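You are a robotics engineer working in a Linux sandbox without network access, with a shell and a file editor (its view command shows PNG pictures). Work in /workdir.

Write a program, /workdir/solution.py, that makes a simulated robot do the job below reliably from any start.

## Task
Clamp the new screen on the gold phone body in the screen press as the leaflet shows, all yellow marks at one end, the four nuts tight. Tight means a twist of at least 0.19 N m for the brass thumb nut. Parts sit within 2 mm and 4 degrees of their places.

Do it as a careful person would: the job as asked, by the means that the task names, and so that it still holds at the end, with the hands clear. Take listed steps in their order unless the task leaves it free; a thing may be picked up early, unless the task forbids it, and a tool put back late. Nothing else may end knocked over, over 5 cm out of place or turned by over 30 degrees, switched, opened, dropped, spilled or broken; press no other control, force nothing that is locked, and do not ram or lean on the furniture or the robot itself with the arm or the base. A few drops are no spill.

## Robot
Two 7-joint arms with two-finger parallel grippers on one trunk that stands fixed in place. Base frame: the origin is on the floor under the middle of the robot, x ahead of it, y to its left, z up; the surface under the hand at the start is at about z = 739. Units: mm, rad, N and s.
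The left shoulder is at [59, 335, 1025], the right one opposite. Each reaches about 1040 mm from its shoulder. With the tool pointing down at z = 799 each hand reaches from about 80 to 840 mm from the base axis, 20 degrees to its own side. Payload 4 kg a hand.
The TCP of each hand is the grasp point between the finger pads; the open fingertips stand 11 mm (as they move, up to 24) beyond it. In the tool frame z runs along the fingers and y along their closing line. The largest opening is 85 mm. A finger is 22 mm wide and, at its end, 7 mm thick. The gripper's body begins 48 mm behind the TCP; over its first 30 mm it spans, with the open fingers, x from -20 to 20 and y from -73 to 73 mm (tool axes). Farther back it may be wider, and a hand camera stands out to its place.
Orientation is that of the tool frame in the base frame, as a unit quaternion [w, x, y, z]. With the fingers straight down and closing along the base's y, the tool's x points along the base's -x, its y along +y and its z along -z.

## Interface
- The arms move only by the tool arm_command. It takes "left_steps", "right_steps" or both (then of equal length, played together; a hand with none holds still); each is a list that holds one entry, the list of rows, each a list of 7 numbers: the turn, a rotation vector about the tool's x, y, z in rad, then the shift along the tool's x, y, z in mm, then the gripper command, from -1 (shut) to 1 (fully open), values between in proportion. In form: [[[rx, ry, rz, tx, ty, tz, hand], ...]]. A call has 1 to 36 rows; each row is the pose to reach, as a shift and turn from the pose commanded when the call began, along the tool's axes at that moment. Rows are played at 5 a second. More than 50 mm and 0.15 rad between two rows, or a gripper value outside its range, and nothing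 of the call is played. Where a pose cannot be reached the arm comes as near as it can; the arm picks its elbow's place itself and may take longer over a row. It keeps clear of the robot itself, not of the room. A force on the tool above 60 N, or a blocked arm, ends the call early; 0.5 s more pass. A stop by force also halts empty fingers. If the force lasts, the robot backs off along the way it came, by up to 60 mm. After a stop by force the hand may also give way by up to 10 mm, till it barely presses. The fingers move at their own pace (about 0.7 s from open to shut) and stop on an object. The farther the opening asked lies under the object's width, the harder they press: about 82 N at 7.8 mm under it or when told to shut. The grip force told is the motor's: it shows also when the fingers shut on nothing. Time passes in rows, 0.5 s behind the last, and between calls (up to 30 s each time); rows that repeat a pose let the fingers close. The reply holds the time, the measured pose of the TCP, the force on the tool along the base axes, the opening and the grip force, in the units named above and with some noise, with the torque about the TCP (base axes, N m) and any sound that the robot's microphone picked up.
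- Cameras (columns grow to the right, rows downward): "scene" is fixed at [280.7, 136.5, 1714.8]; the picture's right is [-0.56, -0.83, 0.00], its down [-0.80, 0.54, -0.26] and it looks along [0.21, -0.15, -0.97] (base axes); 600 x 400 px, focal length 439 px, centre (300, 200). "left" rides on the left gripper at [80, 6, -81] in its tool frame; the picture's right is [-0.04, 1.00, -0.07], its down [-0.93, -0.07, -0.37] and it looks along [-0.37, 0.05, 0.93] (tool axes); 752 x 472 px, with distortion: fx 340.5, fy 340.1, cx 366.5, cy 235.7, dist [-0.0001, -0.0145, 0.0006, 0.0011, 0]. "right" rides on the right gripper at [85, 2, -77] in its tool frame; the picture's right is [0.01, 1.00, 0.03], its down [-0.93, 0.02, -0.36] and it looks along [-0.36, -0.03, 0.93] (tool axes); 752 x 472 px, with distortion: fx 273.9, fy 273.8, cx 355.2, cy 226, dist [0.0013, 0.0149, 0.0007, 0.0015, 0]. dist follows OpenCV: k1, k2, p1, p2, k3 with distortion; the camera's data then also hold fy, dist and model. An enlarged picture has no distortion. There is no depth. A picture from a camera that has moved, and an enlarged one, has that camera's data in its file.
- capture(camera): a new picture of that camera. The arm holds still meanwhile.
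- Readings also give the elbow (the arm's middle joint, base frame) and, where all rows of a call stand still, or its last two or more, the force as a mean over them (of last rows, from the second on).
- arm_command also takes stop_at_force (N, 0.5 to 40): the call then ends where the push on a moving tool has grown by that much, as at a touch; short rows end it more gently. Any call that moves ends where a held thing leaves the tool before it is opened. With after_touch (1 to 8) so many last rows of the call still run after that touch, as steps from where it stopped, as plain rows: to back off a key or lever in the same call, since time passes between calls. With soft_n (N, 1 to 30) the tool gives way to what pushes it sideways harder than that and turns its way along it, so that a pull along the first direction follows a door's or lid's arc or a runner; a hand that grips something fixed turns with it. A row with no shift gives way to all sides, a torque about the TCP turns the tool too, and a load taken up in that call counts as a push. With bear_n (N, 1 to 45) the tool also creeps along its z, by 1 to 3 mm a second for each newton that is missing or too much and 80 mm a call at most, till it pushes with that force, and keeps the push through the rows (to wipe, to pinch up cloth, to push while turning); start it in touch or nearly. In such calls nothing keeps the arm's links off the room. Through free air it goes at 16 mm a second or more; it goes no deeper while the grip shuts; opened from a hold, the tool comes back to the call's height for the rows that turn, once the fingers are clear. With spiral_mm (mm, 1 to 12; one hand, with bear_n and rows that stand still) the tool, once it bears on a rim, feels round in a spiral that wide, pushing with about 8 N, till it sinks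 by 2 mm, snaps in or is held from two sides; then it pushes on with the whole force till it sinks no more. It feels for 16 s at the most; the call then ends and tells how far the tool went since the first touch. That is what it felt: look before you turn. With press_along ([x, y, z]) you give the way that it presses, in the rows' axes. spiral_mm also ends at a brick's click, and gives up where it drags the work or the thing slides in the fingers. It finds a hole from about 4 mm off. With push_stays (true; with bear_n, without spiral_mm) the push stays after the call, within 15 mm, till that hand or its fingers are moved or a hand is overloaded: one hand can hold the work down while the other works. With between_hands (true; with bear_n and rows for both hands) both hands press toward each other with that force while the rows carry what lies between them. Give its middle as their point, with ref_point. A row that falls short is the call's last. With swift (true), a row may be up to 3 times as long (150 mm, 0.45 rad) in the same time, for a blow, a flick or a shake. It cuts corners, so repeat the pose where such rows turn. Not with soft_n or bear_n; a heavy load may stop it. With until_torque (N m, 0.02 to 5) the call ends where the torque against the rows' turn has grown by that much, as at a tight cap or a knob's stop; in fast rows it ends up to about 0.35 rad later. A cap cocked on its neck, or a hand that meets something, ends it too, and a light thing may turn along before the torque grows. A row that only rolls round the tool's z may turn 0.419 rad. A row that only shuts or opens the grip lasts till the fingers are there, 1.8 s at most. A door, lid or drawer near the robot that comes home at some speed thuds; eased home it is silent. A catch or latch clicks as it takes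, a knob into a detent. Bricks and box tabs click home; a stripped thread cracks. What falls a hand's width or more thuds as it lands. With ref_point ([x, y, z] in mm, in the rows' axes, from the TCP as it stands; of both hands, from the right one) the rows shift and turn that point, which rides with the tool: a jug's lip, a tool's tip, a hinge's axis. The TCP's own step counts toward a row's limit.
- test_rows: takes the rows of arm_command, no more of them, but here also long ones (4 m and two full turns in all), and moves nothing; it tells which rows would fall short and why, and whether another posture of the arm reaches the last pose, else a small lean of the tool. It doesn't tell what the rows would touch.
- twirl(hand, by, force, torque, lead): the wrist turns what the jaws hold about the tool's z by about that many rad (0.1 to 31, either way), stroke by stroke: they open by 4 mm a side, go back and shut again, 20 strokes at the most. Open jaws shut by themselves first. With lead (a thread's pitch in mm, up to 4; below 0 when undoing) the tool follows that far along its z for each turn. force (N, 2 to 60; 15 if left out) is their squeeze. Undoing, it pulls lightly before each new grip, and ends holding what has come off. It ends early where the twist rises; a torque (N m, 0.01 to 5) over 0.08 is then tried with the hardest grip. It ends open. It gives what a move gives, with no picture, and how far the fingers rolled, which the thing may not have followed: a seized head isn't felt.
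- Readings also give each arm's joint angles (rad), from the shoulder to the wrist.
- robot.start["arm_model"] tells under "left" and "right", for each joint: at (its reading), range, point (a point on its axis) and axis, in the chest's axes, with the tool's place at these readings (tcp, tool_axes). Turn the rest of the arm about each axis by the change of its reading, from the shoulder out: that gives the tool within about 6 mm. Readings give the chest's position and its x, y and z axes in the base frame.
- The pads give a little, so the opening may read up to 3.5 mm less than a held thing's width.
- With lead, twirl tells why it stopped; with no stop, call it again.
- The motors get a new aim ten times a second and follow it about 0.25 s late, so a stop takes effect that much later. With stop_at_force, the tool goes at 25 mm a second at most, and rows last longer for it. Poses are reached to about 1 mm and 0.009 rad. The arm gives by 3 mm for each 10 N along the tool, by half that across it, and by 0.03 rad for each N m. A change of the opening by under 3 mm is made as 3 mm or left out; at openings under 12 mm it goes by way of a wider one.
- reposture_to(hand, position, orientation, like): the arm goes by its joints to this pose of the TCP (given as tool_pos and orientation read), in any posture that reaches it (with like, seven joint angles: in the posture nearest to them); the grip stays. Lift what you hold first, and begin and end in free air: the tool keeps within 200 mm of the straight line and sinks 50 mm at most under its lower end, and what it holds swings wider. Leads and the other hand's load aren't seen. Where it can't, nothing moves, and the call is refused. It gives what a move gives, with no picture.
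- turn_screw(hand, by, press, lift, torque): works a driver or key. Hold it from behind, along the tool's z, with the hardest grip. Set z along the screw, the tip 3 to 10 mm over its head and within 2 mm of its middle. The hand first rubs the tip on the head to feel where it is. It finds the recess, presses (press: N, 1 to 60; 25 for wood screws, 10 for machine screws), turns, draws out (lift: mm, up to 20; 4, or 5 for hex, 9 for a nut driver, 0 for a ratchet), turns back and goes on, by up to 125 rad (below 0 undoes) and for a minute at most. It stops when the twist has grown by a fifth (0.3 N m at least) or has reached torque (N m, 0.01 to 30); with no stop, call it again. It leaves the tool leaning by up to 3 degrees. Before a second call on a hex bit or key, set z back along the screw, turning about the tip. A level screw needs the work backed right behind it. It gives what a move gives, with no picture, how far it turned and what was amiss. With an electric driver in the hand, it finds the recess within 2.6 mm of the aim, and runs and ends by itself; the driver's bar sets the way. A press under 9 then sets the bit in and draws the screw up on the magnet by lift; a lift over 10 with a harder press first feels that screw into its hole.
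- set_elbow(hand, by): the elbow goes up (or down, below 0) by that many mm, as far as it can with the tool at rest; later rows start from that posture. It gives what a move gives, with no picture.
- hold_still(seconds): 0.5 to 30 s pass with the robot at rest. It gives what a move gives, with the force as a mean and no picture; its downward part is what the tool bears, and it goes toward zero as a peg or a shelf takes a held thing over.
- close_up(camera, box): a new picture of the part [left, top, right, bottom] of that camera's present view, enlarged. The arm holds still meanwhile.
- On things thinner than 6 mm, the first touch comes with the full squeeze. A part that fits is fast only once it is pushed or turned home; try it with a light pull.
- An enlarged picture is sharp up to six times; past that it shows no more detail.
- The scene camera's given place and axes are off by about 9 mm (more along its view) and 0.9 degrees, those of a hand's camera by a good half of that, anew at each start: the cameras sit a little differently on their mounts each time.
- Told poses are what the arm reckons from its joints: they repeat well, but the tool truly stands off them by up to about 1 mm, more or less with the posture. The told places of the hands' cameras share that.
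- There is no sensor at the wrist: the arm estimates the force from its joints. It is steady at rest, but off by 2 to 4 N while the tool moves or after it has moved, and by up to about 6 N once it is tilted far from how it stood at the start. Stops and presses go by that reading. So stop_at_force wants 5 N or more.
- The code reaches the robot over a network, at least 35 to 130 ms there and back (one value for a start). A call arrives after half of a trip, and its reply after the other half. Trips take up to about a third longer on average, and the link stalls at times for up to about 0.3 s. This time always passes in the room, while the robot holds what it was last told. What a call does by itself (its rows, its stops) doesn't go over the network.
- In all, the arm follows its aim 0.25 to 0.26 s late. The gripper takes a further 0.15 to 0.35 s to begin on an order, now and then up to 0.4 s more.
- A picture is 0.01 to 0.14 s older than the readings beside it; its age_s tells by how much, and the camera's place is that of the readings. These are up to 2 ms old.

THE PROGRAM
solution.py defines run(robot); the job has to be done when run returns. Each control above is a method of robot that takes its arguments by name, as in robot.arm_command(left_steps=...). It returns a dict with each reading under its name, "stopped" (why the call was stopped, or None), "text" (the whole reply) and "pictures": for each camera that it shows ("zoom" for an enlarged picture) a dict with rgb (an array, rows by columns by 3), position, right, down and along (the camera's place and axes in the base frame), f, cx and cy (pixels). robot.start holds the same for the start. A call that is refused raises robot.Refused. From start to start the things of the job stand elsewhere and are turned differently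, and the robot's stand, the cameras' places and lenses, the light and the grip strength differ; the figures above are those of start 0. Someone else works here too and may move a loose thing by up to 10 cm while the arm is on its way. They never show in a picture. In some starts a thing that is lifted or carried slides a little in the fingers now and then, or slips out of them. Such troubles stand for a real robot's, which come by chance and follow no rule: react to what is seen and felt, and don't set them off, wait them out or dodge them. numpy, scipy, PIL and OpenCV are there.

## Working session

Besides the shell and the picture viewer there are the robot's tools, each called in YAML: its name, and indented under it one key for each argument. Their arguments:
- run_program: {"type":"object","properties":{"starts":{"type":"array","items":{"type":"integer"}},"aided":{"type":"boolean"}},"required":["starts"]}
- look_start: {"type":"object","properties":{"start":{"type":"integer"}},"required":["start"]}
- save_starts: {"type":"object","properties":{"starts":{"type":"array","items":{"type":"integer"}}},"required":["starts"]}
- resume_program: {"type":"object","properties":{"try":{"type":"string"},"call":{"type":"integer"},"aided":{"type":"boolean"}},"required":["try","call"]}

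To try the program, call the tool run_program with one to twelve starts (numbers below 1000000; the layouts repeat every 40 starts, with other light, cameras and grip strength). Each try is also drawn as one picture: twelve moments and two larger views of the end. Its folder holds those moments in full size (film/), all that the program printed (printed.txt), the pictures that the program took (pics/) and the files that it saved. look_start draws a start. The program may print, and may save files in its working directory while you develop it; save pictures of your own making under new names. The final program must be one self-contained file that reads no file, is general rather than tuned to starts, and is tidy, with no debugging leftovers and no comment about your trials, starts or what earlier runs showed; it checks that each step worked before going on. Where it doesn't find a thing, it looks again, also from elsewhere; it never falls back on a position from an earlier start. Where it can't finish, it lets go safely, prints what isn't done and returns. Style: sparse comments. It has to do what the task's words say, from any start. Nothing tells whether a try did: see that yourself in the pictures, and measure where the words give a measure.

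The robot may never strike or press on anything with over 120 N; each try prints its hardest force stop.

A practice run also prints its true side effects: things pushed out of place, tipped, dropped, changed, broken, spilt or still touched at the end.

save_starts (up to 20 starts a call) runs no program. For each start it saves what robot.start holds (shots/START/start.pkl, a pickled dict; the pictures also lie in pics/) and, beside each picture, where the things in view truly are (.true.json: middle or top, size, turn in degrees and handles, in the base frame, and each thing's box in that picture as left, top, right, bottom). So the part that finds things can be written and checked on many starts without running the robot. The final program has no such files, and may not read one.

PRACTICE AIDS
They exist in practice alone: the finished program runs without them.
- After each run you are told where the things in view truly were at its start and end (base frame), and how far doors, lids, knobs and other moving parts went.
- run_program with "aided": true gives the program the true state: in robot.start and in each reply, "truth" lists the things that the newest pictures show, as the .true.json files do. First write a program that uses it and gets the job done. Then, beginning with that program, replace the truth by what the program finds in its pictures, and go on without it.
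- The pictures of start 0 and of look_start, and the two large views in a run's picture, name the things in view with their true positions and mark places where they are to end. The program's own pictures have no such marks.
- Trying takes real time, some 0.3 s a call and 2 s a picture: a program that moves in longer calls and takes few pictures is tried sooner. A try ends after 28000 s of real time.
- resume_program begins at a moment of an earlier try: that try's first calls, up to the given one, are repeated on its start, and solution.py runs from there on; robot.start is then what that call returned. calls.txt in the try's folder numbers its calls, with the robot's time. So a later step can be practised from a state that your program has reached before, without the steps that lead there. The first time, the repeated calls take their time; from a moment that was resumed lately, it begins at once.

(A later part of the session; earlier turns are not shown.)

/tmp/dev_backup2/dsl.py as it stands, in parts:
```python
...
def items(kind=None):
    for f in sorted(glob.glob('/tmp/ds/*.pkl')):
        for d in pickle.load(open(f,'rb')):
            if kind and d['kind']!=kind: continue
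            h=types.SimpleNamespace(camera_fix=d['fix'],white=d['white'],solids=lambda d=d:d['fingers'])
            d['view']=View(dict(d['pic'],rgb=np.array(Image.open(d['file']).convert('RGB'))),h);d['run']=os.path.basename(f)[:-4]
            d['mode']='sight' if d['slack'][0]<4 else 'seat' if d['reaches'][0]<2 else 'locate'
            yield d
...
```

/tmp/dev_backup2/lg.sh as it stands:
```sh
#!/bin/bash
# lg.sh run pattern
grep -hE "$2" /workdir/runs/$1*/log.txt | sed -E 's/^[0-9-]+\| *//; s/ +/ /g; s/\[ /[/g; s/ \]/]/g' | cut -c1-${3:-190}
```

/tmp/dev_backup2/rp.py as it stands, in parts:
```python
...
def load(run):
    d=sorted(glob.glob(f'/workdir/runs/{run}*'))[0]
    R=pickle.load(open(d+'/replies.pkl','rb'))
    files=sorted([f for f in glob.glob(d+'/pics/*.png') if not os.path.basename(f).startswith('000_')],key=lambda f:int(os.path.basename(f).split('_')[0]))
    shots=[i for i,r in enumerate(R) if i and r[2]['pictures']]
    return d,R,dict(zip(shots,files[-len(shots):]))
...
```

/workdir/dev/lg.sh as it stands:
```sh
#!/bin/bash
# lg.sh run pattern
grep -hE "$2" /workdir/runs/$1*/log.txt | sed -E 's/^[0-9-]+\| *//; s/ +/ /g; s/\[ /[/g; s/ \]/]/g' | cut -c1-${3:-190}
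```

View /workdir/runs/015_start4/film.png

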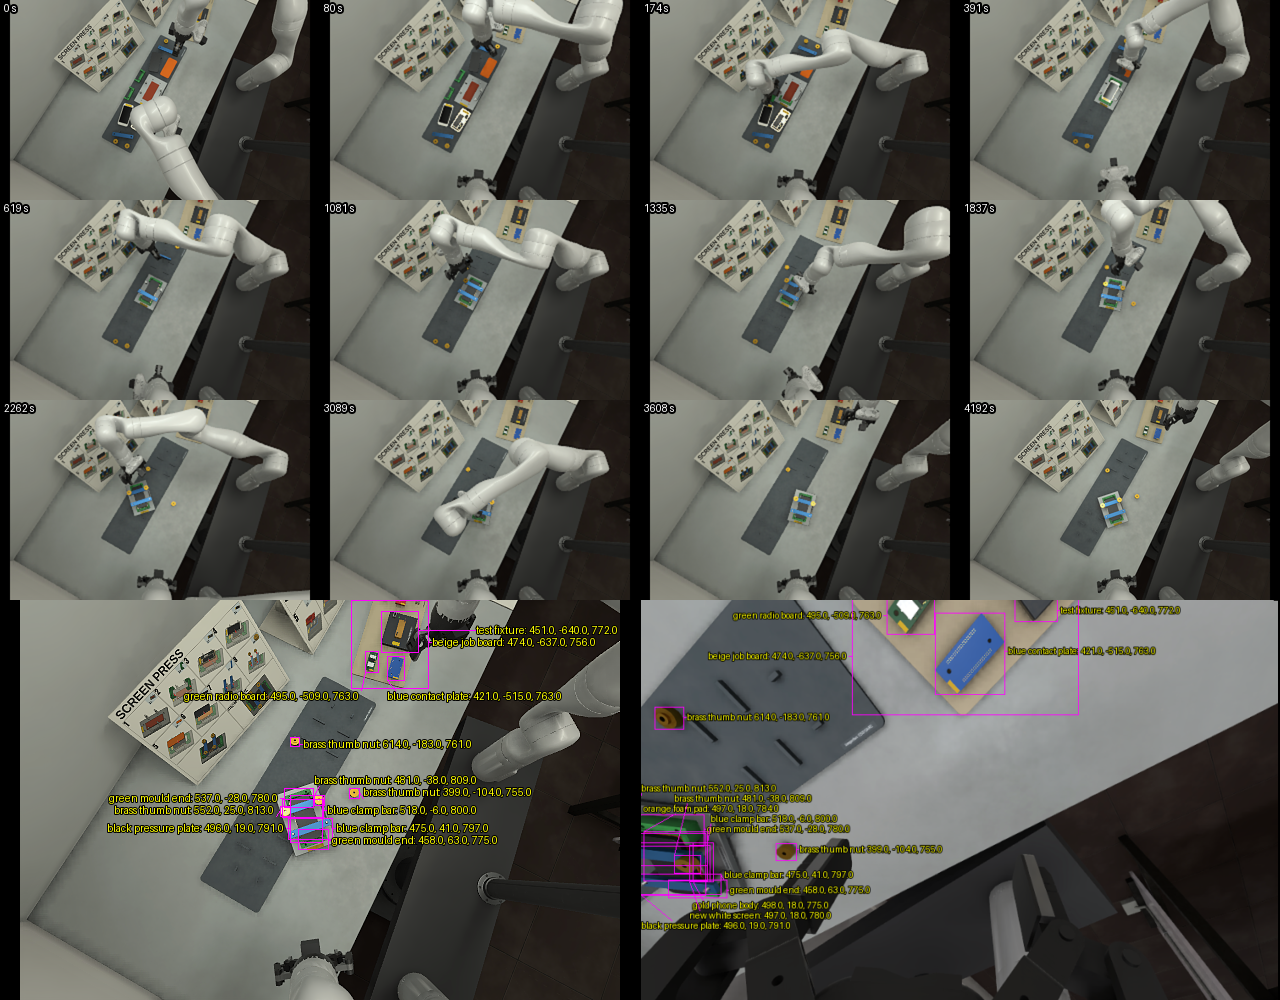

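```bash
cd /workdir && dev/lg.sh 015_start10 'DROP|RETRY|inspect|plan|seated|GIVEUP|found' 150 | awk '$1<520' | grep -vE "dropped on| inf$" | sed -E 's/ways_//; s/ yaw [-0-9./]+//; s/\[[-0-9. ]+\] tilt/tilt/' | cut -c1-135
```

```text
17 26.7 found body (197.9 69.0 2.0 y-166.3 s0.2) 0.93 Ttilt 0
17 26.7 found nut (314.5 -33.7 3.1 y0.0 s0.1) 0.89 Ttilt 0
17 26.7 found bar (282.3 14.2 1.2 y71.5 s0.2) 0.83 Ttilt 0
17 26.7 found foam (184.3 -22.8 5.5 y-0.2 s0.1) 0.80 Ttilt 0
17 26.7 found mould (69.1 88.3 5.9 y-11.3 s0.1) 0.78 Ttilt 0
17 26.7 found nut (348.2 29.3 3.7 y0.0 s0.0) 0.73 Ttilt 0
34 55.4 found screen (-179.9 55.9 -3.8 y-14.6 s0.1) 0.98 Ttilt 0
34 55.4 found nut (-338.3 29.1 -1.0 y-0.0 s0.0) 0.85 Ttilt 0
34 55.4 found nut (-329.0 -38.3 -0.4 y-0.0 s0.1) 0.82 Ttilt 0
34 55.4 found plate (-169.9 -33.4 -1.7 y0.4 s0.1) 0.77 Ttilt 0
34 55.4 found mould (-63.8 117.4 6.1 y-161.6 s0.0) 0.77 Ttilt 0
34 55.4 found bar (-282.1 13.3 1.1 y90.0 s0.0) 0.75 Ttilt 0
34 55.4 plan mould to_seat 6.2 left w 75/85 tilt 14 lean -0 roll 233 | tilt 14 lean 0 roll 308 | (-68.6 -0.0 19.7 y-90.0 s0.0)
42 72.1 DROP mould (-59.5 102.8 102.8 y173.6 s26.8)
49 83.6 inspect mould (-59.5 102.8 102.8 y173.6 s26.8) 3 0.95 (-60.8 117.2 5.7 y166.8 s0.3) Ttilt 0
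49 83.6 plan mould to_seat 5.9 left w 75/85 tilt 7 lean 0 roll 193 | tilt 7 lean 0 roll 305 | (-68.6 -0.0 19.7 y-90.0 s0.0)
63 114.5 seated mould
63 114.5 plan mould to_seat 5.7 right w 75/85 tilt 7 lean -0 roll 212 | tilt 7 lean 0 roll 103 | (68.6 -0.0 19.7 y90.0 s0.0)
72 134.6 DROP mould (65.8 16.2 115.0 y-13.5 s43.1)
78 145.0 inspect mould (65.8 16.2 115.0 y-13.5 s43.1) 3 0.85 (71.6 -20.2 19.7 y9.7 s89.9) Ttilt 90
78 145.0 plan mould to_tip 14.2 right w 80/85 tilt -14 lean 0 roll 203 | tilt 66 lean -0 roll 330 | (153.4 -147.5 5.9 y-73.7
85 186.2 RETRY mould it slipped out of the fingers
91 196.6 inspect mould (71.1 -20.4 70.4 y9.5 s89.6) 3 0.95 (98.6 -102.7 0.3 y-6.9 s0.1) Ttilt 0
91 196.6 plan mould to_seat 3.3 right w 14/24 tilt -0 lean -0 roll 298 | tilt 0 lean -0 roll 200 | (68.6 -0.0 19.7 y90.0 s0.0)
105 226.9 seated mould
105 226.9 plan body to_seat 3.3 right w 57/68 tilt -0 lean -0 roll 264 | tilt 0 lean 0 roll 116 | (-0.0 -0.0 12.6 y0.0 s0.0)
113 241.3 DROP body (59.2 21.8 89.4 y173.2 s3.5)
119 249.1 inspect body (59.2 21.8 89.4 y173.2 s3.5) 3 0.70
137 305.3 found body (128.9 25.5 7.9 y-173.9 s0.4) 0.61 Ttilt 17
137 305.3 plan body to_seat 8.8 right w 57/68 tilt 6 lean -0 roll 286 | tilt 7 lean 0 roll 109 | (-0.0 -0.0 12.6 y0.0 s0.0)
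139 310.0 RETRY body it is not where it was
145 318.3 inspect body (128.9 25.5 7.9 y-173.9 s0.4) 3 0.96 (129.0 25.0 10.9 y-170.9 s16.4) Ttilt 17
145 318.3 plan body to_seat 5.4 right w 57/68 tilt -10 lean -0 roll 266 | tilt 7 lean 0 roll 108 | (-0.0 -0.0 12.6 y0.0 s0.0)
160 343.1 seated body
160 343.1 plan screen to_seat 4.2 left w 57/68 tilt 0 lean -0 roll 273 | tilt 0 lean 0 roll 304 | (-0.0 0.0 15.4 y0.0 s0.0)
166 356.1 RETRY screen the fingers did not get hold
173 366.1 inspect screen (-180.1 55.7 -3.4 y-14.6 s0.2) 3 0.95 (-178.3 62.1 -3.9 y-13.9 s0.5) Ttilt 0
173 366.1 plan screen to_seat 4.6 left w 57/68 tilt -0 lean -0 roll 273 | tilt 0 lean 0 roll 304 | (-0.0 0.0 15.4 y0.0 s0.0)
181 379.9 DROP screen (-70.9 19.4 87.7 y-38.4 s5.9)
187 388.7 inspect screen (-70.9 19.4 87.7 y-38.4 s5.9) 3 0.92 (-88.4 18.2 15.4 y-42.5 s26.2) Ttilt 26
187 388.7 plan screen to_seat 5.2 left w 57/68 tilt -19 lean 17 roll 221 | tilt 0 lean 0 roll 305 | (-0.0 0.0 15.4 y0.0 s0.0)
201 416.5 seated screen
201 416.5 plan foam to_seat 3.8 right w 56/67 tilt 0 lean 0 roll 100 | tilt 0 lean 0 roll 116 | (-0.0 -0.0 20.3 y0.0 s0.0)
204 423.1 RETRY foam it is not where it was
210 432.2 inspect foam (183.8 -21.1 5.5 y0.1 s0.1) 3 0.71 (197.3 -23.5 -1.4 y3.2 s1.4) Ttilt 10
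210 432.2 plan foam to_seat 3.4 right w 56/67 tilt 0 lean -1 roll 96 | tilt 0 lean 0 roll 116 | (-0.0 -0.0 20.3 y0.0 s0.0)
222 458.3 DROP foam (76.3 -7.9 79.3 y-4.2 s1.5)
228 467.4 inspect foam (76.3 -7.9 79.3 y-4.2 s1.5) 3 0.66 (84.2 -16.8 18.2 y175.2 s29.3) Ttilt 31
228 467.4 plan foam to_seat 3.9 right w 56/67 tilt 29 lean -0 roll 71 | tilt 0 lean 0 roll 115 | (-0.0 -0.0 20.3 y180.0 s0.0)
248 516.4 RETRY foam it does not sit in its place
254 525.5 inspect foam (1.2 1.0 20.5 y-179.3 s4.0) 3 0.81 (1.0 0.9 22.6 y-179.1 s4.1) Ttilt 0
254 525.5 plan foam to_seat 1.2 right w 56/67 tilt -3 lean -3 roll 116 | tilt 0 lean 0 roll 116 | (-0.0 -0.0 20.3 y180.0 s0.0)
274 567.7 seated foam
274 567.7 plan plate to_seat 3.4 left w 56/67 tilt 0 lean 0 roll 292 | tilt 0 lean 0 roll 304 | (-0.0 -0.0 28.3 y0.0 s0.0)
283 584.4 DROP plate (-129.5 -25.4 88.4 y2.2 s3.8)
289 592.4 inspect plate (-129.5 -25.4 88.4 y2.2 s3.8) 3 0.86 (-124.3 -31.2 11.8 y178.0 s16.5) Ttilt 17
289 592.4 plan plate to_seat 2.6 left w 56/67 tilt -16 lean 1 roll 269 | tilt 0 lean 0 roll 304 | (-0.0 -0.0 28.3 y180.0 s0.0)
327 668.8 RETRY plate it does not go in
339 689.2 inspect plate (-80.2 -144.7 -9.9 y-180.0 s0.3) 3 0.84 (-79.9 -144.5 -11.2 y179.8 s0.3) Ttilt 0
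339 689.2 plan plate to_seat 2.8 left w 56/67 tilt 0 lean -0 roll 125 | tilt -0 lean -0 roll 124 | (-0.0 -0.0 28.3 y180.0 s0.0)
377 766.8 RETRY plate it does not go in
390 792.8 inspect plate (0.7 -144.1 -10.3 y-179.9 s0.3) 3 0.92 (0.6 -143.2 -11.2 y-179.5 s0.7) Ttilt 0
390 792.8 plan plate to_seat 2.7 right w 56/67 tilt 0 lean -1 roll 121 | tilt 0 lean 0 roll 116 | (-0.0 -0.0 28.3 y180.0 s0.0)
404 812.1 seated plate
404 812.1 plan bar to_seat 4.5 right w 20/30 tilt 0 lean -0 roll 199 | tilt 0 lean -0 roll 208 | (-31.6 0.0 37.0 y90.0 s0.0)
412 827.8 DROP bar (119.3 16.2 102.7 y102.9 s39.1)
419 839.9 inspect bar (119.3 16.2 102.7 y102.9 s39.1) 3 0.90 (111.9 36.9 -6.3 y109.5 s0.1) Ttilt 0
419 839.9 plan bar to_seat 4.5 left w 20/30 tilt 0 lean -0 roll 190 | tilt 0 lean -0 roll 212 | (-31.6 0.0 37.0 y90.0 s0.0)
458 909.0 RETRY bar it does not go in
471 935.7 inspect bar (0.6 -144.6 -8.3 y45.1 s0.4) 3 0.80 (-0.8 -144.6 -10.9 y45.3 s0.8) Ttilt 0
471 935.7 plan bar to_seat 4.1 right w 20/30 tilt -0 lean 1 roll 257 | tilt 0 lean -0 roll 208 | (-31.6 0.0 37.0 y90.0 s0.0)
509 1014.7 RETRY bar it does not go in
```

```bash
cd /workdir && dev/lg.sh 015_start10 'down|placed|sight|press|locate|bunched' 170 | awk '$1>240 && $1<445' | awk '!($1>306 && $1<392)' | sed -E 's/ yaw [-0-9./]+//'; python - <<'EOF'
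import sys;sys.path.insert(0,'/workdir/dev')
from rp import *
d,R,F=load('015_start10')
last={}
for i,r in enumerate(R[:460]):
    for t in r[2].get('truth') or []:
        if t['name'] in('screen press',):
            k=(tuple(t['centre']),t['yaw'],t.get('tilt'))
            if last.get(t['name'])!=k: print(i,t['name'],k);last[t['name']]=k
print([c for c in F if 195<c<460])
EOF
```

```text
241 507.2 sight foam c0.73 T[-0. 10.1 -4.3] tilt 6
242 510.4 down foam [0.52 -0.19 -0.44] [-0.5 0.4 3.]
248 516.4 locate foam (1.2 1.0 20.5 y-179.3 s4.0) 0.97 c1.00 [-1.8 -0.29 0.24] [0.99 3.87 0.41] T[-0.2 0.1 -4.5] tilt 0
248 516.4 press 0.38 [-0.49 0.12 -0.11] [-0.01 -0. 0.12]
248 516.4 placed foam off [-1.8 -0.29 0.24] [0.99 3.87 0.41]
256 544.2 locate foam (0.8 1.2 22.0 y-179.2 s4.3) 0.96 c1.00 [0.23 -0.34 -0.59] [-0.01 0.3 -0.05] T[-0.1 0.5 -3.1] tilt 0
256 544.2 press 0.50 [-0.62 -0.11 -0.14] [0. 0.01 -0.02]
256 544.2 placed foam off [-1.44 -0.49 1.68] [3.05 3.07 0.53]
261 552.1 bunched 20.3 [0.6 -1.3 3.9] T[-4.1 0.5 -8.1] tilt 13
265 555.9 sight foam c1.00 T[-2.1 -1.3 -7.2] tilt 15
265 555.9 press 0.43 [-0.63 -0.28 0.23] [-0. -0. -0.04]
267 558.3 sight foam c1.00 T[-2.8 -0.7 -6.6] tilt 16
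268 561.6 down foam [0.28 0.4 0.14] [-0.4 0.1 2.5]
274 567.7 locate foam (0.2 1.9 19.6 y-177.4 s1.7) 1.00 c1.00 [-0.8 -1.21 -0.72] [0.07 1.7 2.34] T[-0.3 0.3 -0.5] tilt 0
274 567.7 press 0.47 [-0.34 -0.22 -0.03] [0. -0. 0.01]
274 567.7 placed foam off [-0.8 -1.21 -0.72] [0.07 1.7 2.34]
277 574.0 locate plate (-169.4 -32.9 -0.2 y0.2 s0.6) 0.96 c1.00 [0.48 0.4 1.47] [-0.21 -0.69 -0.15] T[-0.8 -0.8 -1.3] tilt 0
291 621.3 locate plate (-125.2 -31.4 12.1 y177.9 s16.9) 0.83 c0.87 [0.75 0.27 0.56] [-0.04 0.35 -0.13] T[-0.2 0.9 1.1] tilt 17
297 630.5 sight plate 0.95 c1.00 [1.08 -0.01 0.06] [-0.59 0.21 0.64] T[-0.6 0.8 1.2] tilt 1
297 630.5 press 0.52 [-0.2 0.11 0.16] [0. 0. -0.1]
299 632.6 sight plate 0.94 c1.00 [0.86 0.12 0.22] [0.08 0.29 0.02] T[-0.2 1.4 0.9] tilt 1
300 634.7 down plate [1.44 0.07 2.51] [-0.6 0.7 5.6]
301 636.3 down plate [0.64 0.07 2.51] [0. 0.6 0.7]
302 637.5 down plate [0.44 0.27 2.21] [0.1 1. 6.7]
304 638.6 sight plate 0.86 c1.00 [1.16 0.05 0.06] [0.4 1.29 -0.05] T[-0.5 2. 0.7] tilt 0
305 640.8 down plate [-0.09 0.37 3.67] [-0.7 -0.2 -0.7]
306 642.3 down plate [-0.19 0.47 3.17] [-0.6 0. 0.3]
392 794.5 locate plate (0.9 -143.6 -11.9 y-179.6 s0.8) 1.00 c1.00 [-0.37 0.34 -0.67] [-0.19 -0.48 -0.06] T[0.5 0.1 -0.7] tilt 0
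398 804.7 sight plate 0.95 c1.00 [0.95 0.01 -0.24] [-0.07 0.68 -0.01] T[0.1 -0.4 -1.3] tilt 0
398 804.7 press 0.49 [-0.25 0.56 -0.14] [-0. -0.01 0.08]
400 806.9 sight plate 0.92 c1.00 [-0.08 0.21 0.07] [0.68 -0.15 0.2] T[0.5 0.2 -1.2] tilt 0
401 809.0 down plate [0.78 -0.1 1.22] [-2.3 -0.1 6.5]
404 812.1 locate plate (-0.8 0.4 28.6 y-179.7 s1.6) 0.92 c1.00 [0.17 0.22 0.34] [1.62 0.48 0.02] T[0.1 0.2 -0.9] tilt 2
404 812.1 press 0.42 [-0.38 0.21 0.06] [0. -0. -0.08]
404 812.1 placed plate off [0.17 0.22 0.34] [1.62 0.48 0.02]
406 816.4 locate bar (281.6 15.7 1.7 y72.2 s0.3) 0.99 c1.00 [-0.63 -0.17 0.45] [0.02 0.45 0.43] T[0.4 0.9 -0.7] tilt 0
422 861.3 locate bar (-281.4 12.9 0.5 y90.0 s0.6) 0.93 c1.00 [-0.46 -0.62 -0.57] [-0.09 0.55 0.01] T[-0.2 0.2 -0.1] tilt 0
428 871.3 sight bar 0.91 c1.00 [1.26 0.03 1.74] [-1. -0.54 0.06] T[-0.5 -0. 0.5] tilt 1
428 871.3 press 0.64 [-0.31 0.26 -0.03] [0. 0. 0.02]
430 872.6 sight bar 0.90 c1.00 [0.32 0.32 0.25] [0.22 -0.17 0.02] T[-0.2 -0.1 0.3] tilt 0
431 874.9 down bar [1.09 -0.41 13.83] [-1.2 -0.1 1.2]
432 876.5 down bar [0.99 -0.31 13.83] [-0.5 -0.9 1.5]
433 878.0 down bar [0.79 -0.11 13.83] [-0.3 -0.8 1.4]
435 878.8 sight bar 0.90 c1.00 [-0. 0.38 -0.14] [0.03 0.17 0.11] T[0.2 0. 0.4] tilt 0
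436 881.0 down bar [0.72 -0.01 13.87] [-0.9 0.1 0.2]
437 882.6 down bar [0.72 0.39 13.87] [-0.5 0.2 0.9]
438 884.0 down bar [0.72 0.29 13.77] [-1.4 -0.5 1.1]
440 884.8 sight bar 0.89 c1.00 [0.33 0.4 -0.29] [0.03 0. 0.03] T[-0.6 -0.3 0.4] tilt 0
441 887.0 down bar [0.21 -0.22 13.6] [-0.8 0.3 1.2]
442 888.6 down bar [0.01 -0.22 13.6] [-0.8 -0.5 1.8]
443 890.3 down bar [0.41 0.28 13.4] [-2. -0.5 0.7]
0 screen press ((636.0, -18.0, 773.0), -87.0, 0)
236 screen press ((640.0, -17.0, 773.0), -85.0, 0)
312 screen press ((640.0, -18.0, 773.0), -85.0, 0)
[197, 201, 204, 206, 208, 210, 212, 224, 226, 228, 230, 239, 241, 248, 250, 252, 254, 256, 265, 267, 274, 277, 285, 287, 289, 291, 297, 299, 304, 309, 314, 319, 324, 335, 337, 339, 341, 347, 349, 354, 359, 364, 369, 374, 386, 388, 390, 392, 398, 400, 404, 406, 415, 417, 419, 422, 428, 430, 435, 440, 445, 450, 455]
```

```bash
cd /workdir && python - <<'EOF'
import sys;sys.path.insert(0,'/workdir/dev')
from rp import *
for run,n in(('012_start0',9999),('015_start4',640)):
  d,R,F=load(run);last=None;print(run,len(R))
  for i,r in enumerate(R[:n]):
    for t in r[2].get('truth') or []:
        if t['name']=='screen press':
            k=(tuple(t['centre']),t['yaw'],t.get('tilt'))
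            if last is None: print({a:b for a,b in t.items() if a!='box'})
            if last!=k: print(i,k,r[2].get('right_ft_force'),r[2].get('right_ft_torque'),r[2].get('left_ft_force'));last=k
EOF
dev/lg.sh 015_start4 'stroke|twist|arc ' 200 | awk '$1<640' | sed -E 's/ yaw [-0-9./]+//';  dev/lg.sh 012_start0 'stroke|twist' 200 | tail -32 | sed -E 's/ yaw [-0-9./]+//'
```

```text
012_start0 82
{'name': 'screen press', 'centre': [560.0, 27.0, 773.0], 'size': [184.0, 124.0, 57.0], 'yaw': -84.0, 'tilt': 0, 'foot_top_z': [745.0, 802.0]}
0 ((560.0, 27.0, 773.0), -84.0, 0) [0.0, -1.5, -0.4] [0.17, 0.06, 0.14] [2.3, -0.3, 1.1]
015_start4 2037
{'name': 'screen press', 'centre': [546.0, -71.0, 782.0], 'size': [182.0, 122.0, 56.0], 'yaw': -96.0, 'tilt': 0, 'foot_top_z': [754.0, 810.0]}
0 ((546.0, -71.0, 782.0), -96.0, 0) [0.0, 0.0, 0.0] [0.0, 0.0, 0.0] [0.0, 0.0, 0.0]
491 ((547.0, -71.0, 782.0), -96.0, 0) [1.1, 1.3, -1.8] [0.43, -0.07, 0.11] [0.5, -2.2, 0.1]
492 ((546.0, -71.0, 782.0), -96.0, 0) [-0.3, 0.1, -1.4] [0.08, 0.02, -0.04] [0.7, -2.2, -0.1]
499 ((547.0, -71.0, 782.0), -96.0, 0) [0.0, 0.3, -1.2] [0.09, 0.16, -0.03] [-0.8, 0.8, -1.9]
520 ((546.0, -72.0, 782.0), -96.0, 0) [0.1, 0.1, -1.2] [0.1, 0.02, -0.01] [-1.6, -2.1, -3.6]
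521 ((546.0, -71.0, 782.0), -96.0, 0) [0.1, 0.0, -1.2] [0.11, 0.01, -0.01] [-0.4, -2.3, -1.1]
557 ((544.0, -71.0, 786.0), -97.0, 4) [3.4, 2.8, -17.5] [0.13, -0.09, -0.2] [-0.2, -0.9, -0.9]
558 ((543.0, -72.0, 789.0), -98.0, 8) [3.2, 2.7, -17.1] [0.16, -0.17, -0.14] [-0.3, -0.8, -1.1]
559 ((544.0, -72.0, 790.0), -96.0, 6) [-0.3, 0.5, -16.0] [0.24, 0.09, -0.05] [-0.4, -0.6, -1.2]
561 ((543.0, -73.0, 787.0), -96.0, 4) [-3.1, -1.1, -13.9] [0.13, 0.34, 0.03] [-0.7, -0.9, -1.0]
563 ((541.0, -73.0, 783.0), -97.0, 1) [-6.6, -1.7, -7.2] [0.01, 0.03, -0.06] [-0.6, -0.5, -1.0]
564 ((545.0, -69.0, 783.0), -98.0, 1) [-12.2, -4.3, -5.1] [0.05, 0.22, -0.14] [-0.4, -0.3, -0.8]
565 ((547.0, -71.0, 783.0), -97.0, 1) [-12.0, -1.4, -3.0] [-0.16, 0.09, -0.05] [-0.1, -0.8, -0.8]
566 ((547.0, -70.0, 782.0), -97.0, 0) [-0.5, 0.4, -1.0] [0.0, 0.04, -0.01] [-0.2, -0.9, -0.9]
570 ((547.0, -71.0, 782.0), -97.0, 0) [0.1, 5.5, -1.4] [0.07, -0.22, 0.05] [-0.2, -0.9, 0.3]
584 ((545.0, -71.0, 785.0), -98.0, 4) [3.1, 3.1, -17.2] [0.13, 0.0, -0.08] [-0.9, -0.6, 0.4]
585 ((544.0, -72.0, 789.0), -99.0, 8) [4.0, 3.1, -18.8] [0.12, 0.07, -0.15] [-1.2, -0.8, 0.3]
586 ((543.0, -72.0, 789.0), -98.0, 7) [1.3, 2.4, -17.1] [0.18, 0.0, -0.12] [-0.9, -0.7, 0.4]
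588 ((543.0, -73.0, 788.0), -98.0, 6) [-1.2, 0.3, -15.6] [0.11, 0.09, -0.13] [-1.0, -0.6, 0.1]
590 ((542.0, -73.0, 784.0), -97.0, 2) [-7.6, -3.2, -7.2] [0.05, 0.15, 0.19] [-1.0, -0.4, 0.3]
591 ((543.0, -74.0, 783.0), -97.0, 2) [-10.6, -5.5, -4.3] [0.16, -0.12, -0.09] [-1.3, 0.1, 0.7]
592 ((544.0, -73.0, 783.0), -97.0, 2) [-11.5, -5.8, -4.5] [-0.08, 0.1, -0.03] [-1.3, 0.0, 0.6]
593 ((543.0, -73.0, 782.0), -97.0, 0) [-0.4, -0.8, -0.2] [0.23, 0.02, -0.11] [-1.3, -0.1, 0.5]
597 ((544.0, -73.0, 782.0), -97.0, 0) [-2.8, 0.2, -0.6] [-0.01, 0.01, 0.06] [-0.9, -0.9, -0.3]
611 ((539.0, -75.0, 787.0), -97.0, 4) [-0.2, 0.5, -15.7] [-0.01, 0.2, -0.11] [-2.0, 0.0, -1.3]
612 ((537.0, -75.0, 794.0), -98.0, 12) [1.6, 0.1, -16.8] [0.3, 0.11, -0.28] [-2.0, -0.5, -1.4]
613 ((540.0, -76.0, 796.0), -95.0, 9) [-4.0, -3.5, -13.2] [0.05, 0.16, -0.11] [-2.0, -0.4, -1.4]
615 ((540.0, -74.0, 790.0), -96.0, 7) [-4.3, -2.9, -14.4] [0.16, 0.2, -0.08] [-1.8, 0.0, -0.5]
616 ((541.0, -74.0, 790.0), -96.0, 7) None None None
617 ((540.0, -74.0, 788.0), -97.0, 7) [-1.5, 0.7, -14.2] [-0.05, 0.11, 0.0] [-2.0, -0.3, -0.5]
618 ((539.0, -74.0, 786.0), -97.0, 5) [-2.5, 1.0, -13.6] [0.15, -0.03, -0.06] [-2.2, 0.4, -0.2]
619 ((538.0, -72.0, 787.0), -98.0, 6) [0.1, -0.5, -11.2] [0.06, -0.22, -0.38] [-1.8, -0.6, 1.3]
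620 ((534.0, -71.0, 782.0), -99.0, 0) [0.2, -0.1, -0.1] [0.12, 0.06, 0.08] [-2.0, -0.7, 0.7]
622 ((541.0, -89.0, 782.0), -78.0, 0) [-0.2, 0.9, 1.7] [-0.11, 0.11, -0.13] [-1.1, -1.4, -0.8]
472 1056.0 arc 322.50 0.00
476 1069.3 stroke 315.00 435.00 23.6 [-1.2 -0.5 -0.9] [0.24 -0.01 0.01] T[0.8 0.1 6.] tilt 0
487 1089.9 arc 322.50 0.00
491 1101.4 stroke 315.00 435.00 23.6 [1.1 1.3 -1.8] [0.43 -0.07 0.11] T[1.2 0.4 1.7] tilt 0
523 1158.3 arc 322.50 0.00
527 1172.3 stroke 315.00 435.00 24.8 [0.9 -1.9 0.7] [0.02 0.31 0.1] T[0.4 0.7 6.6] tilt 0
539 1191.4 arc 322.50 0.00
543 1203.1 stroke 315.00 435.00 24.0 [-0.6 -3.5 -1.5] [0.04 -0.13 0.01] T[-0.1 -0.2 -0.1] tilt 0
566 1241.7 arc 322.50 0.00
570 1254.8 stroke 315.00 435.00 23.6 [0.1 5.5 -1.4] [0.07 -0.22 0.05] T[0.3 -1. 8.2] tilt 0
593 1291.6 arc 322.50 0.00
597 1305.3 stroke 315.00 435.00 stopped in row 14 (right hand): the torque grew by the amoun 24.0 [-2.8 0.2 -0.6] [-0.01 0.01 0.06] T[3.1 0.9 9.2] tilt 0
620 1340.2 arc 322.50 0.00
```

```bash
cd /workdir && dev/lg.sh 015_start10 '^[012]\|' 210 | awk '($1>=80 && $1<=85) || ($1>=162 && $1<=166) || ($1>=230 && $1<=238)' | sed -E 's/ yaw [-0-9./]+//; s/ roll [0-9/]+//' ; python - <<'EOF'
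import sys;sys.path.insert(0,'/workdir/dev')
from rp import *
d,R,F=load('015_start10')
for nm,a,b in(('new white screen',160,168),('green mould end',80,86),('orange foam pad',198,206)):
  for i in range(a,b):
    print(i,R[i][2].get('time'),[(t['centre'],t['yaw'],t['tilt']) for t in R[i][2].get('truth') or [] if t['name']==nm])
EOF
```

```text
80 177.0 locate mould (71.4 -20.9 19.5 y9.7 s89.9) 0.88 c1.00 [-0.05 0.16 -0.69] [0.01 -0.27 -0.33] T[-0.4 0.9 -0.5] tilt 90
81 180.1 move right 12 err [0.07 -0.22 -0.4] [-0.01 0.02 -0.19] F [0.1 -2. 3.9] open 85.3 T 0.15 
82 181.2 move right 1 err [0.15 -0.26 -0.28] [0.01 0.01 -0.02] F [0.1 -2.1 4.] open 75.1 T 0.13 
83 184.0 move right 1 err [3.6 6.12 16.5] [-0.53 1.06 0.05] F [0.8 4.5 24.3] open 26.1 T -0.04 
83 184.0 gripped mould 79.9 26.1 [0.8 4.5 24.3] [3.67 5.98 16.3]
84 185.3 move right 4 err [1.4 11.02 12.5] [0.53 0.8 -0.66] F [-0.2 9.7 14.8] open 2.3 T -0.10 
85 186.2 move right 4 err [0.3 0.32 -15.39] [-0.09 0.24 0.11] F [0.4 -0.5 1.4] open 0.0 T -0.14 ['stopped in row 2 (right hand): the held thing left the tool; the commanded pose is now the measured
85 186.2 RETRY mould it slipped out of the fingers
162 349.6 move left 12 err [0.96 0.13 0.1] [0.04 0.41 -0.17] F [-0.4 0.7 0.5] open 68.4 T 0.00 
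163 349.6 locate screen (-180.1 55.7 -3.4 y-14.6 s0.2) 1.00 c1.00 [-0.23 -0.2 0.35] [-0.17 0.01 -0.03] T[-0.7 -0. 0.2] tilt 0
164 353.6 move left 17 err [-0.14 0.38 -0.24] [-0.04 -0.26 -0.2] F [-0.2 0.1 0.9] open 68.4 T 0.08 
165 355.0 move left 1 err [1.2 -0.14 3.33] [-0.44 -0.22 -0.14] F [-1.5 0. 3.8] open 53.6 T 0.00 
165 355.0 gripped screen 57.3 53.6 [-1.5 0. 3.8] [1.16 -0.02 3.26]
166 356.1 move left 1 err [0.14 0.41 -0.87] [0.11 -0.12 -0.1] F [-0.7 -0.6 0.2] open 68.4 T -0.07 
166 356.1 RETRY screen the fingers did not get hold
230 487.0 locate foam (83.2 -16.8 19.2 y174.5 s29.2) 0.75 c1.00 [1.35 0.06 0.44] [0.01 0.1 -0.65] T[0.9 -2.3 10.1] tilt 31
230 487.0 press 0.92 [0.18 -0.37 -0.75] [-0. 0. 0.06]
230 487.0 placed foam off [-83.55 17.61 -0.36] [-0.71 -29.2 -5.69]
231 490.5 move right 14 err [0.45 0.35 0.07] [0.04 0.12 0.13] F [1.8 -0.8 3.5] open 67.3 T 0.15 
232 491.2 move right 1 err [0.12 0.04 0.23] [0.03 0.08 0.09] F [-0.1 0.5 2.3] open 67.3 T -0.05 
233 496.8 move right 1 err [0.08 0.03 0.06] [0.02 0.06 0.06] F [0.2 0.4 2.1] open 49.3 T 0.00 
234 498.3 move right 1 err [-2.44 -0.08 0.44] [0.37 0.03 -0.03] F [-2.4 -0.2 3.1] open 34.8 T 0.11 
235 500.0 move right 1 err [-7.61 0.04 1.31] [1.21 0.16 -0.44] F [-12.3 -4.3 9.9] open 21.5 T 0.26 
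235 500.0 bunched 21.5 [-12.3 -4.3 9.9] T[9.9 7.7 2.1] tilt 27
236 501.1 move right 3 err [0.39 0.14 -0.39] [-0.02 -0.13 -0.26] F [1.2 -0.7 1.7] open 21.5 T 0.04 
237 502.6 move right 5 err [0.17 0.1 0.64] [-0.13 -0.01 -0.05] F [1. 0.2 0.5] open 21.5 T -0.07 
238 504.8 move right 8 err [-0.38 -0.49 0.19] [-0.03 -0.01 0.4] F [-0.6 -2.1 1.7] open 21.5 T -0.09 
160 None [([684.0, 165.0, 754.0], -102.0, 0)]
161 346.6 [([684.0, 165.0, 754.0], -102.0, 0)]
162 349.6 [([684.0, 165.0, 754.0], -102.0, 0)]
163 None [([684.0, 165.0, 754.0], -102.0, 0)]
164 353.6 [([684.0, 165.0, 754.0], -102.0, 0)]
165 355.0 [([687.0, 164.0, 754.0], -102.0, 2)]
166 356.1 [([690.0, 163.0, 754.0], -101.0, 0)]
167 357.7 [([690.0, 163.0, 754.0], -101.0, 0)]
80 None [([633.0, 43.0, 769.0], 93.0, 0), ([611.0, -88.0, 770.0], -94.0, 90)]
81 180.1 [([633.0, 43.0, 769.0], 93.0, 0), ([611.0, -88.0, 770.0], -94.0, 90)]
82 181.2 [([633.0, 43.0, 769.0], 93.0, 0), ([611.0, -88.0, 770.0], -94.0, 90)]
83 184.0 [([633.0, 43.0, 769.0], 93.0, 0), ([609.0, -100.0, 773.0], -90.0, 93)]
84 185.3 [([633.0, 43.0, 769.0], 93.0, 0), ([606.0, -102.0, 774.0], -90.0, 92)]
85 186.2 [([633.0, 43.0, 769.0], 93.0, 0), ([546.0, -122.0, 751.0], 176.0, 0)]
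198 413.4 [([621.0, -216.0, 753.0], -84.0, 10)]
199 414.9 [([621.0, -216.0, 753.0], -84.0, 10)]
200 416.5 [([621.0, -216.0, 753.0], -84.0, 10)]
201 None [([621.0, -216.0, 753.0], -84.0, 10)]
202 420.3 [([621.0, -216.0, 753.0], -84.0, 10)]
203 423.1 [([621.0, -216.0, 753.0], -84.0, 10)]
204 None [([621.0, -216.0, 753.0], -84.0, 10)]
205 426.3 [([621.0, -216.0, 753.0], -84.0, 10)]
```

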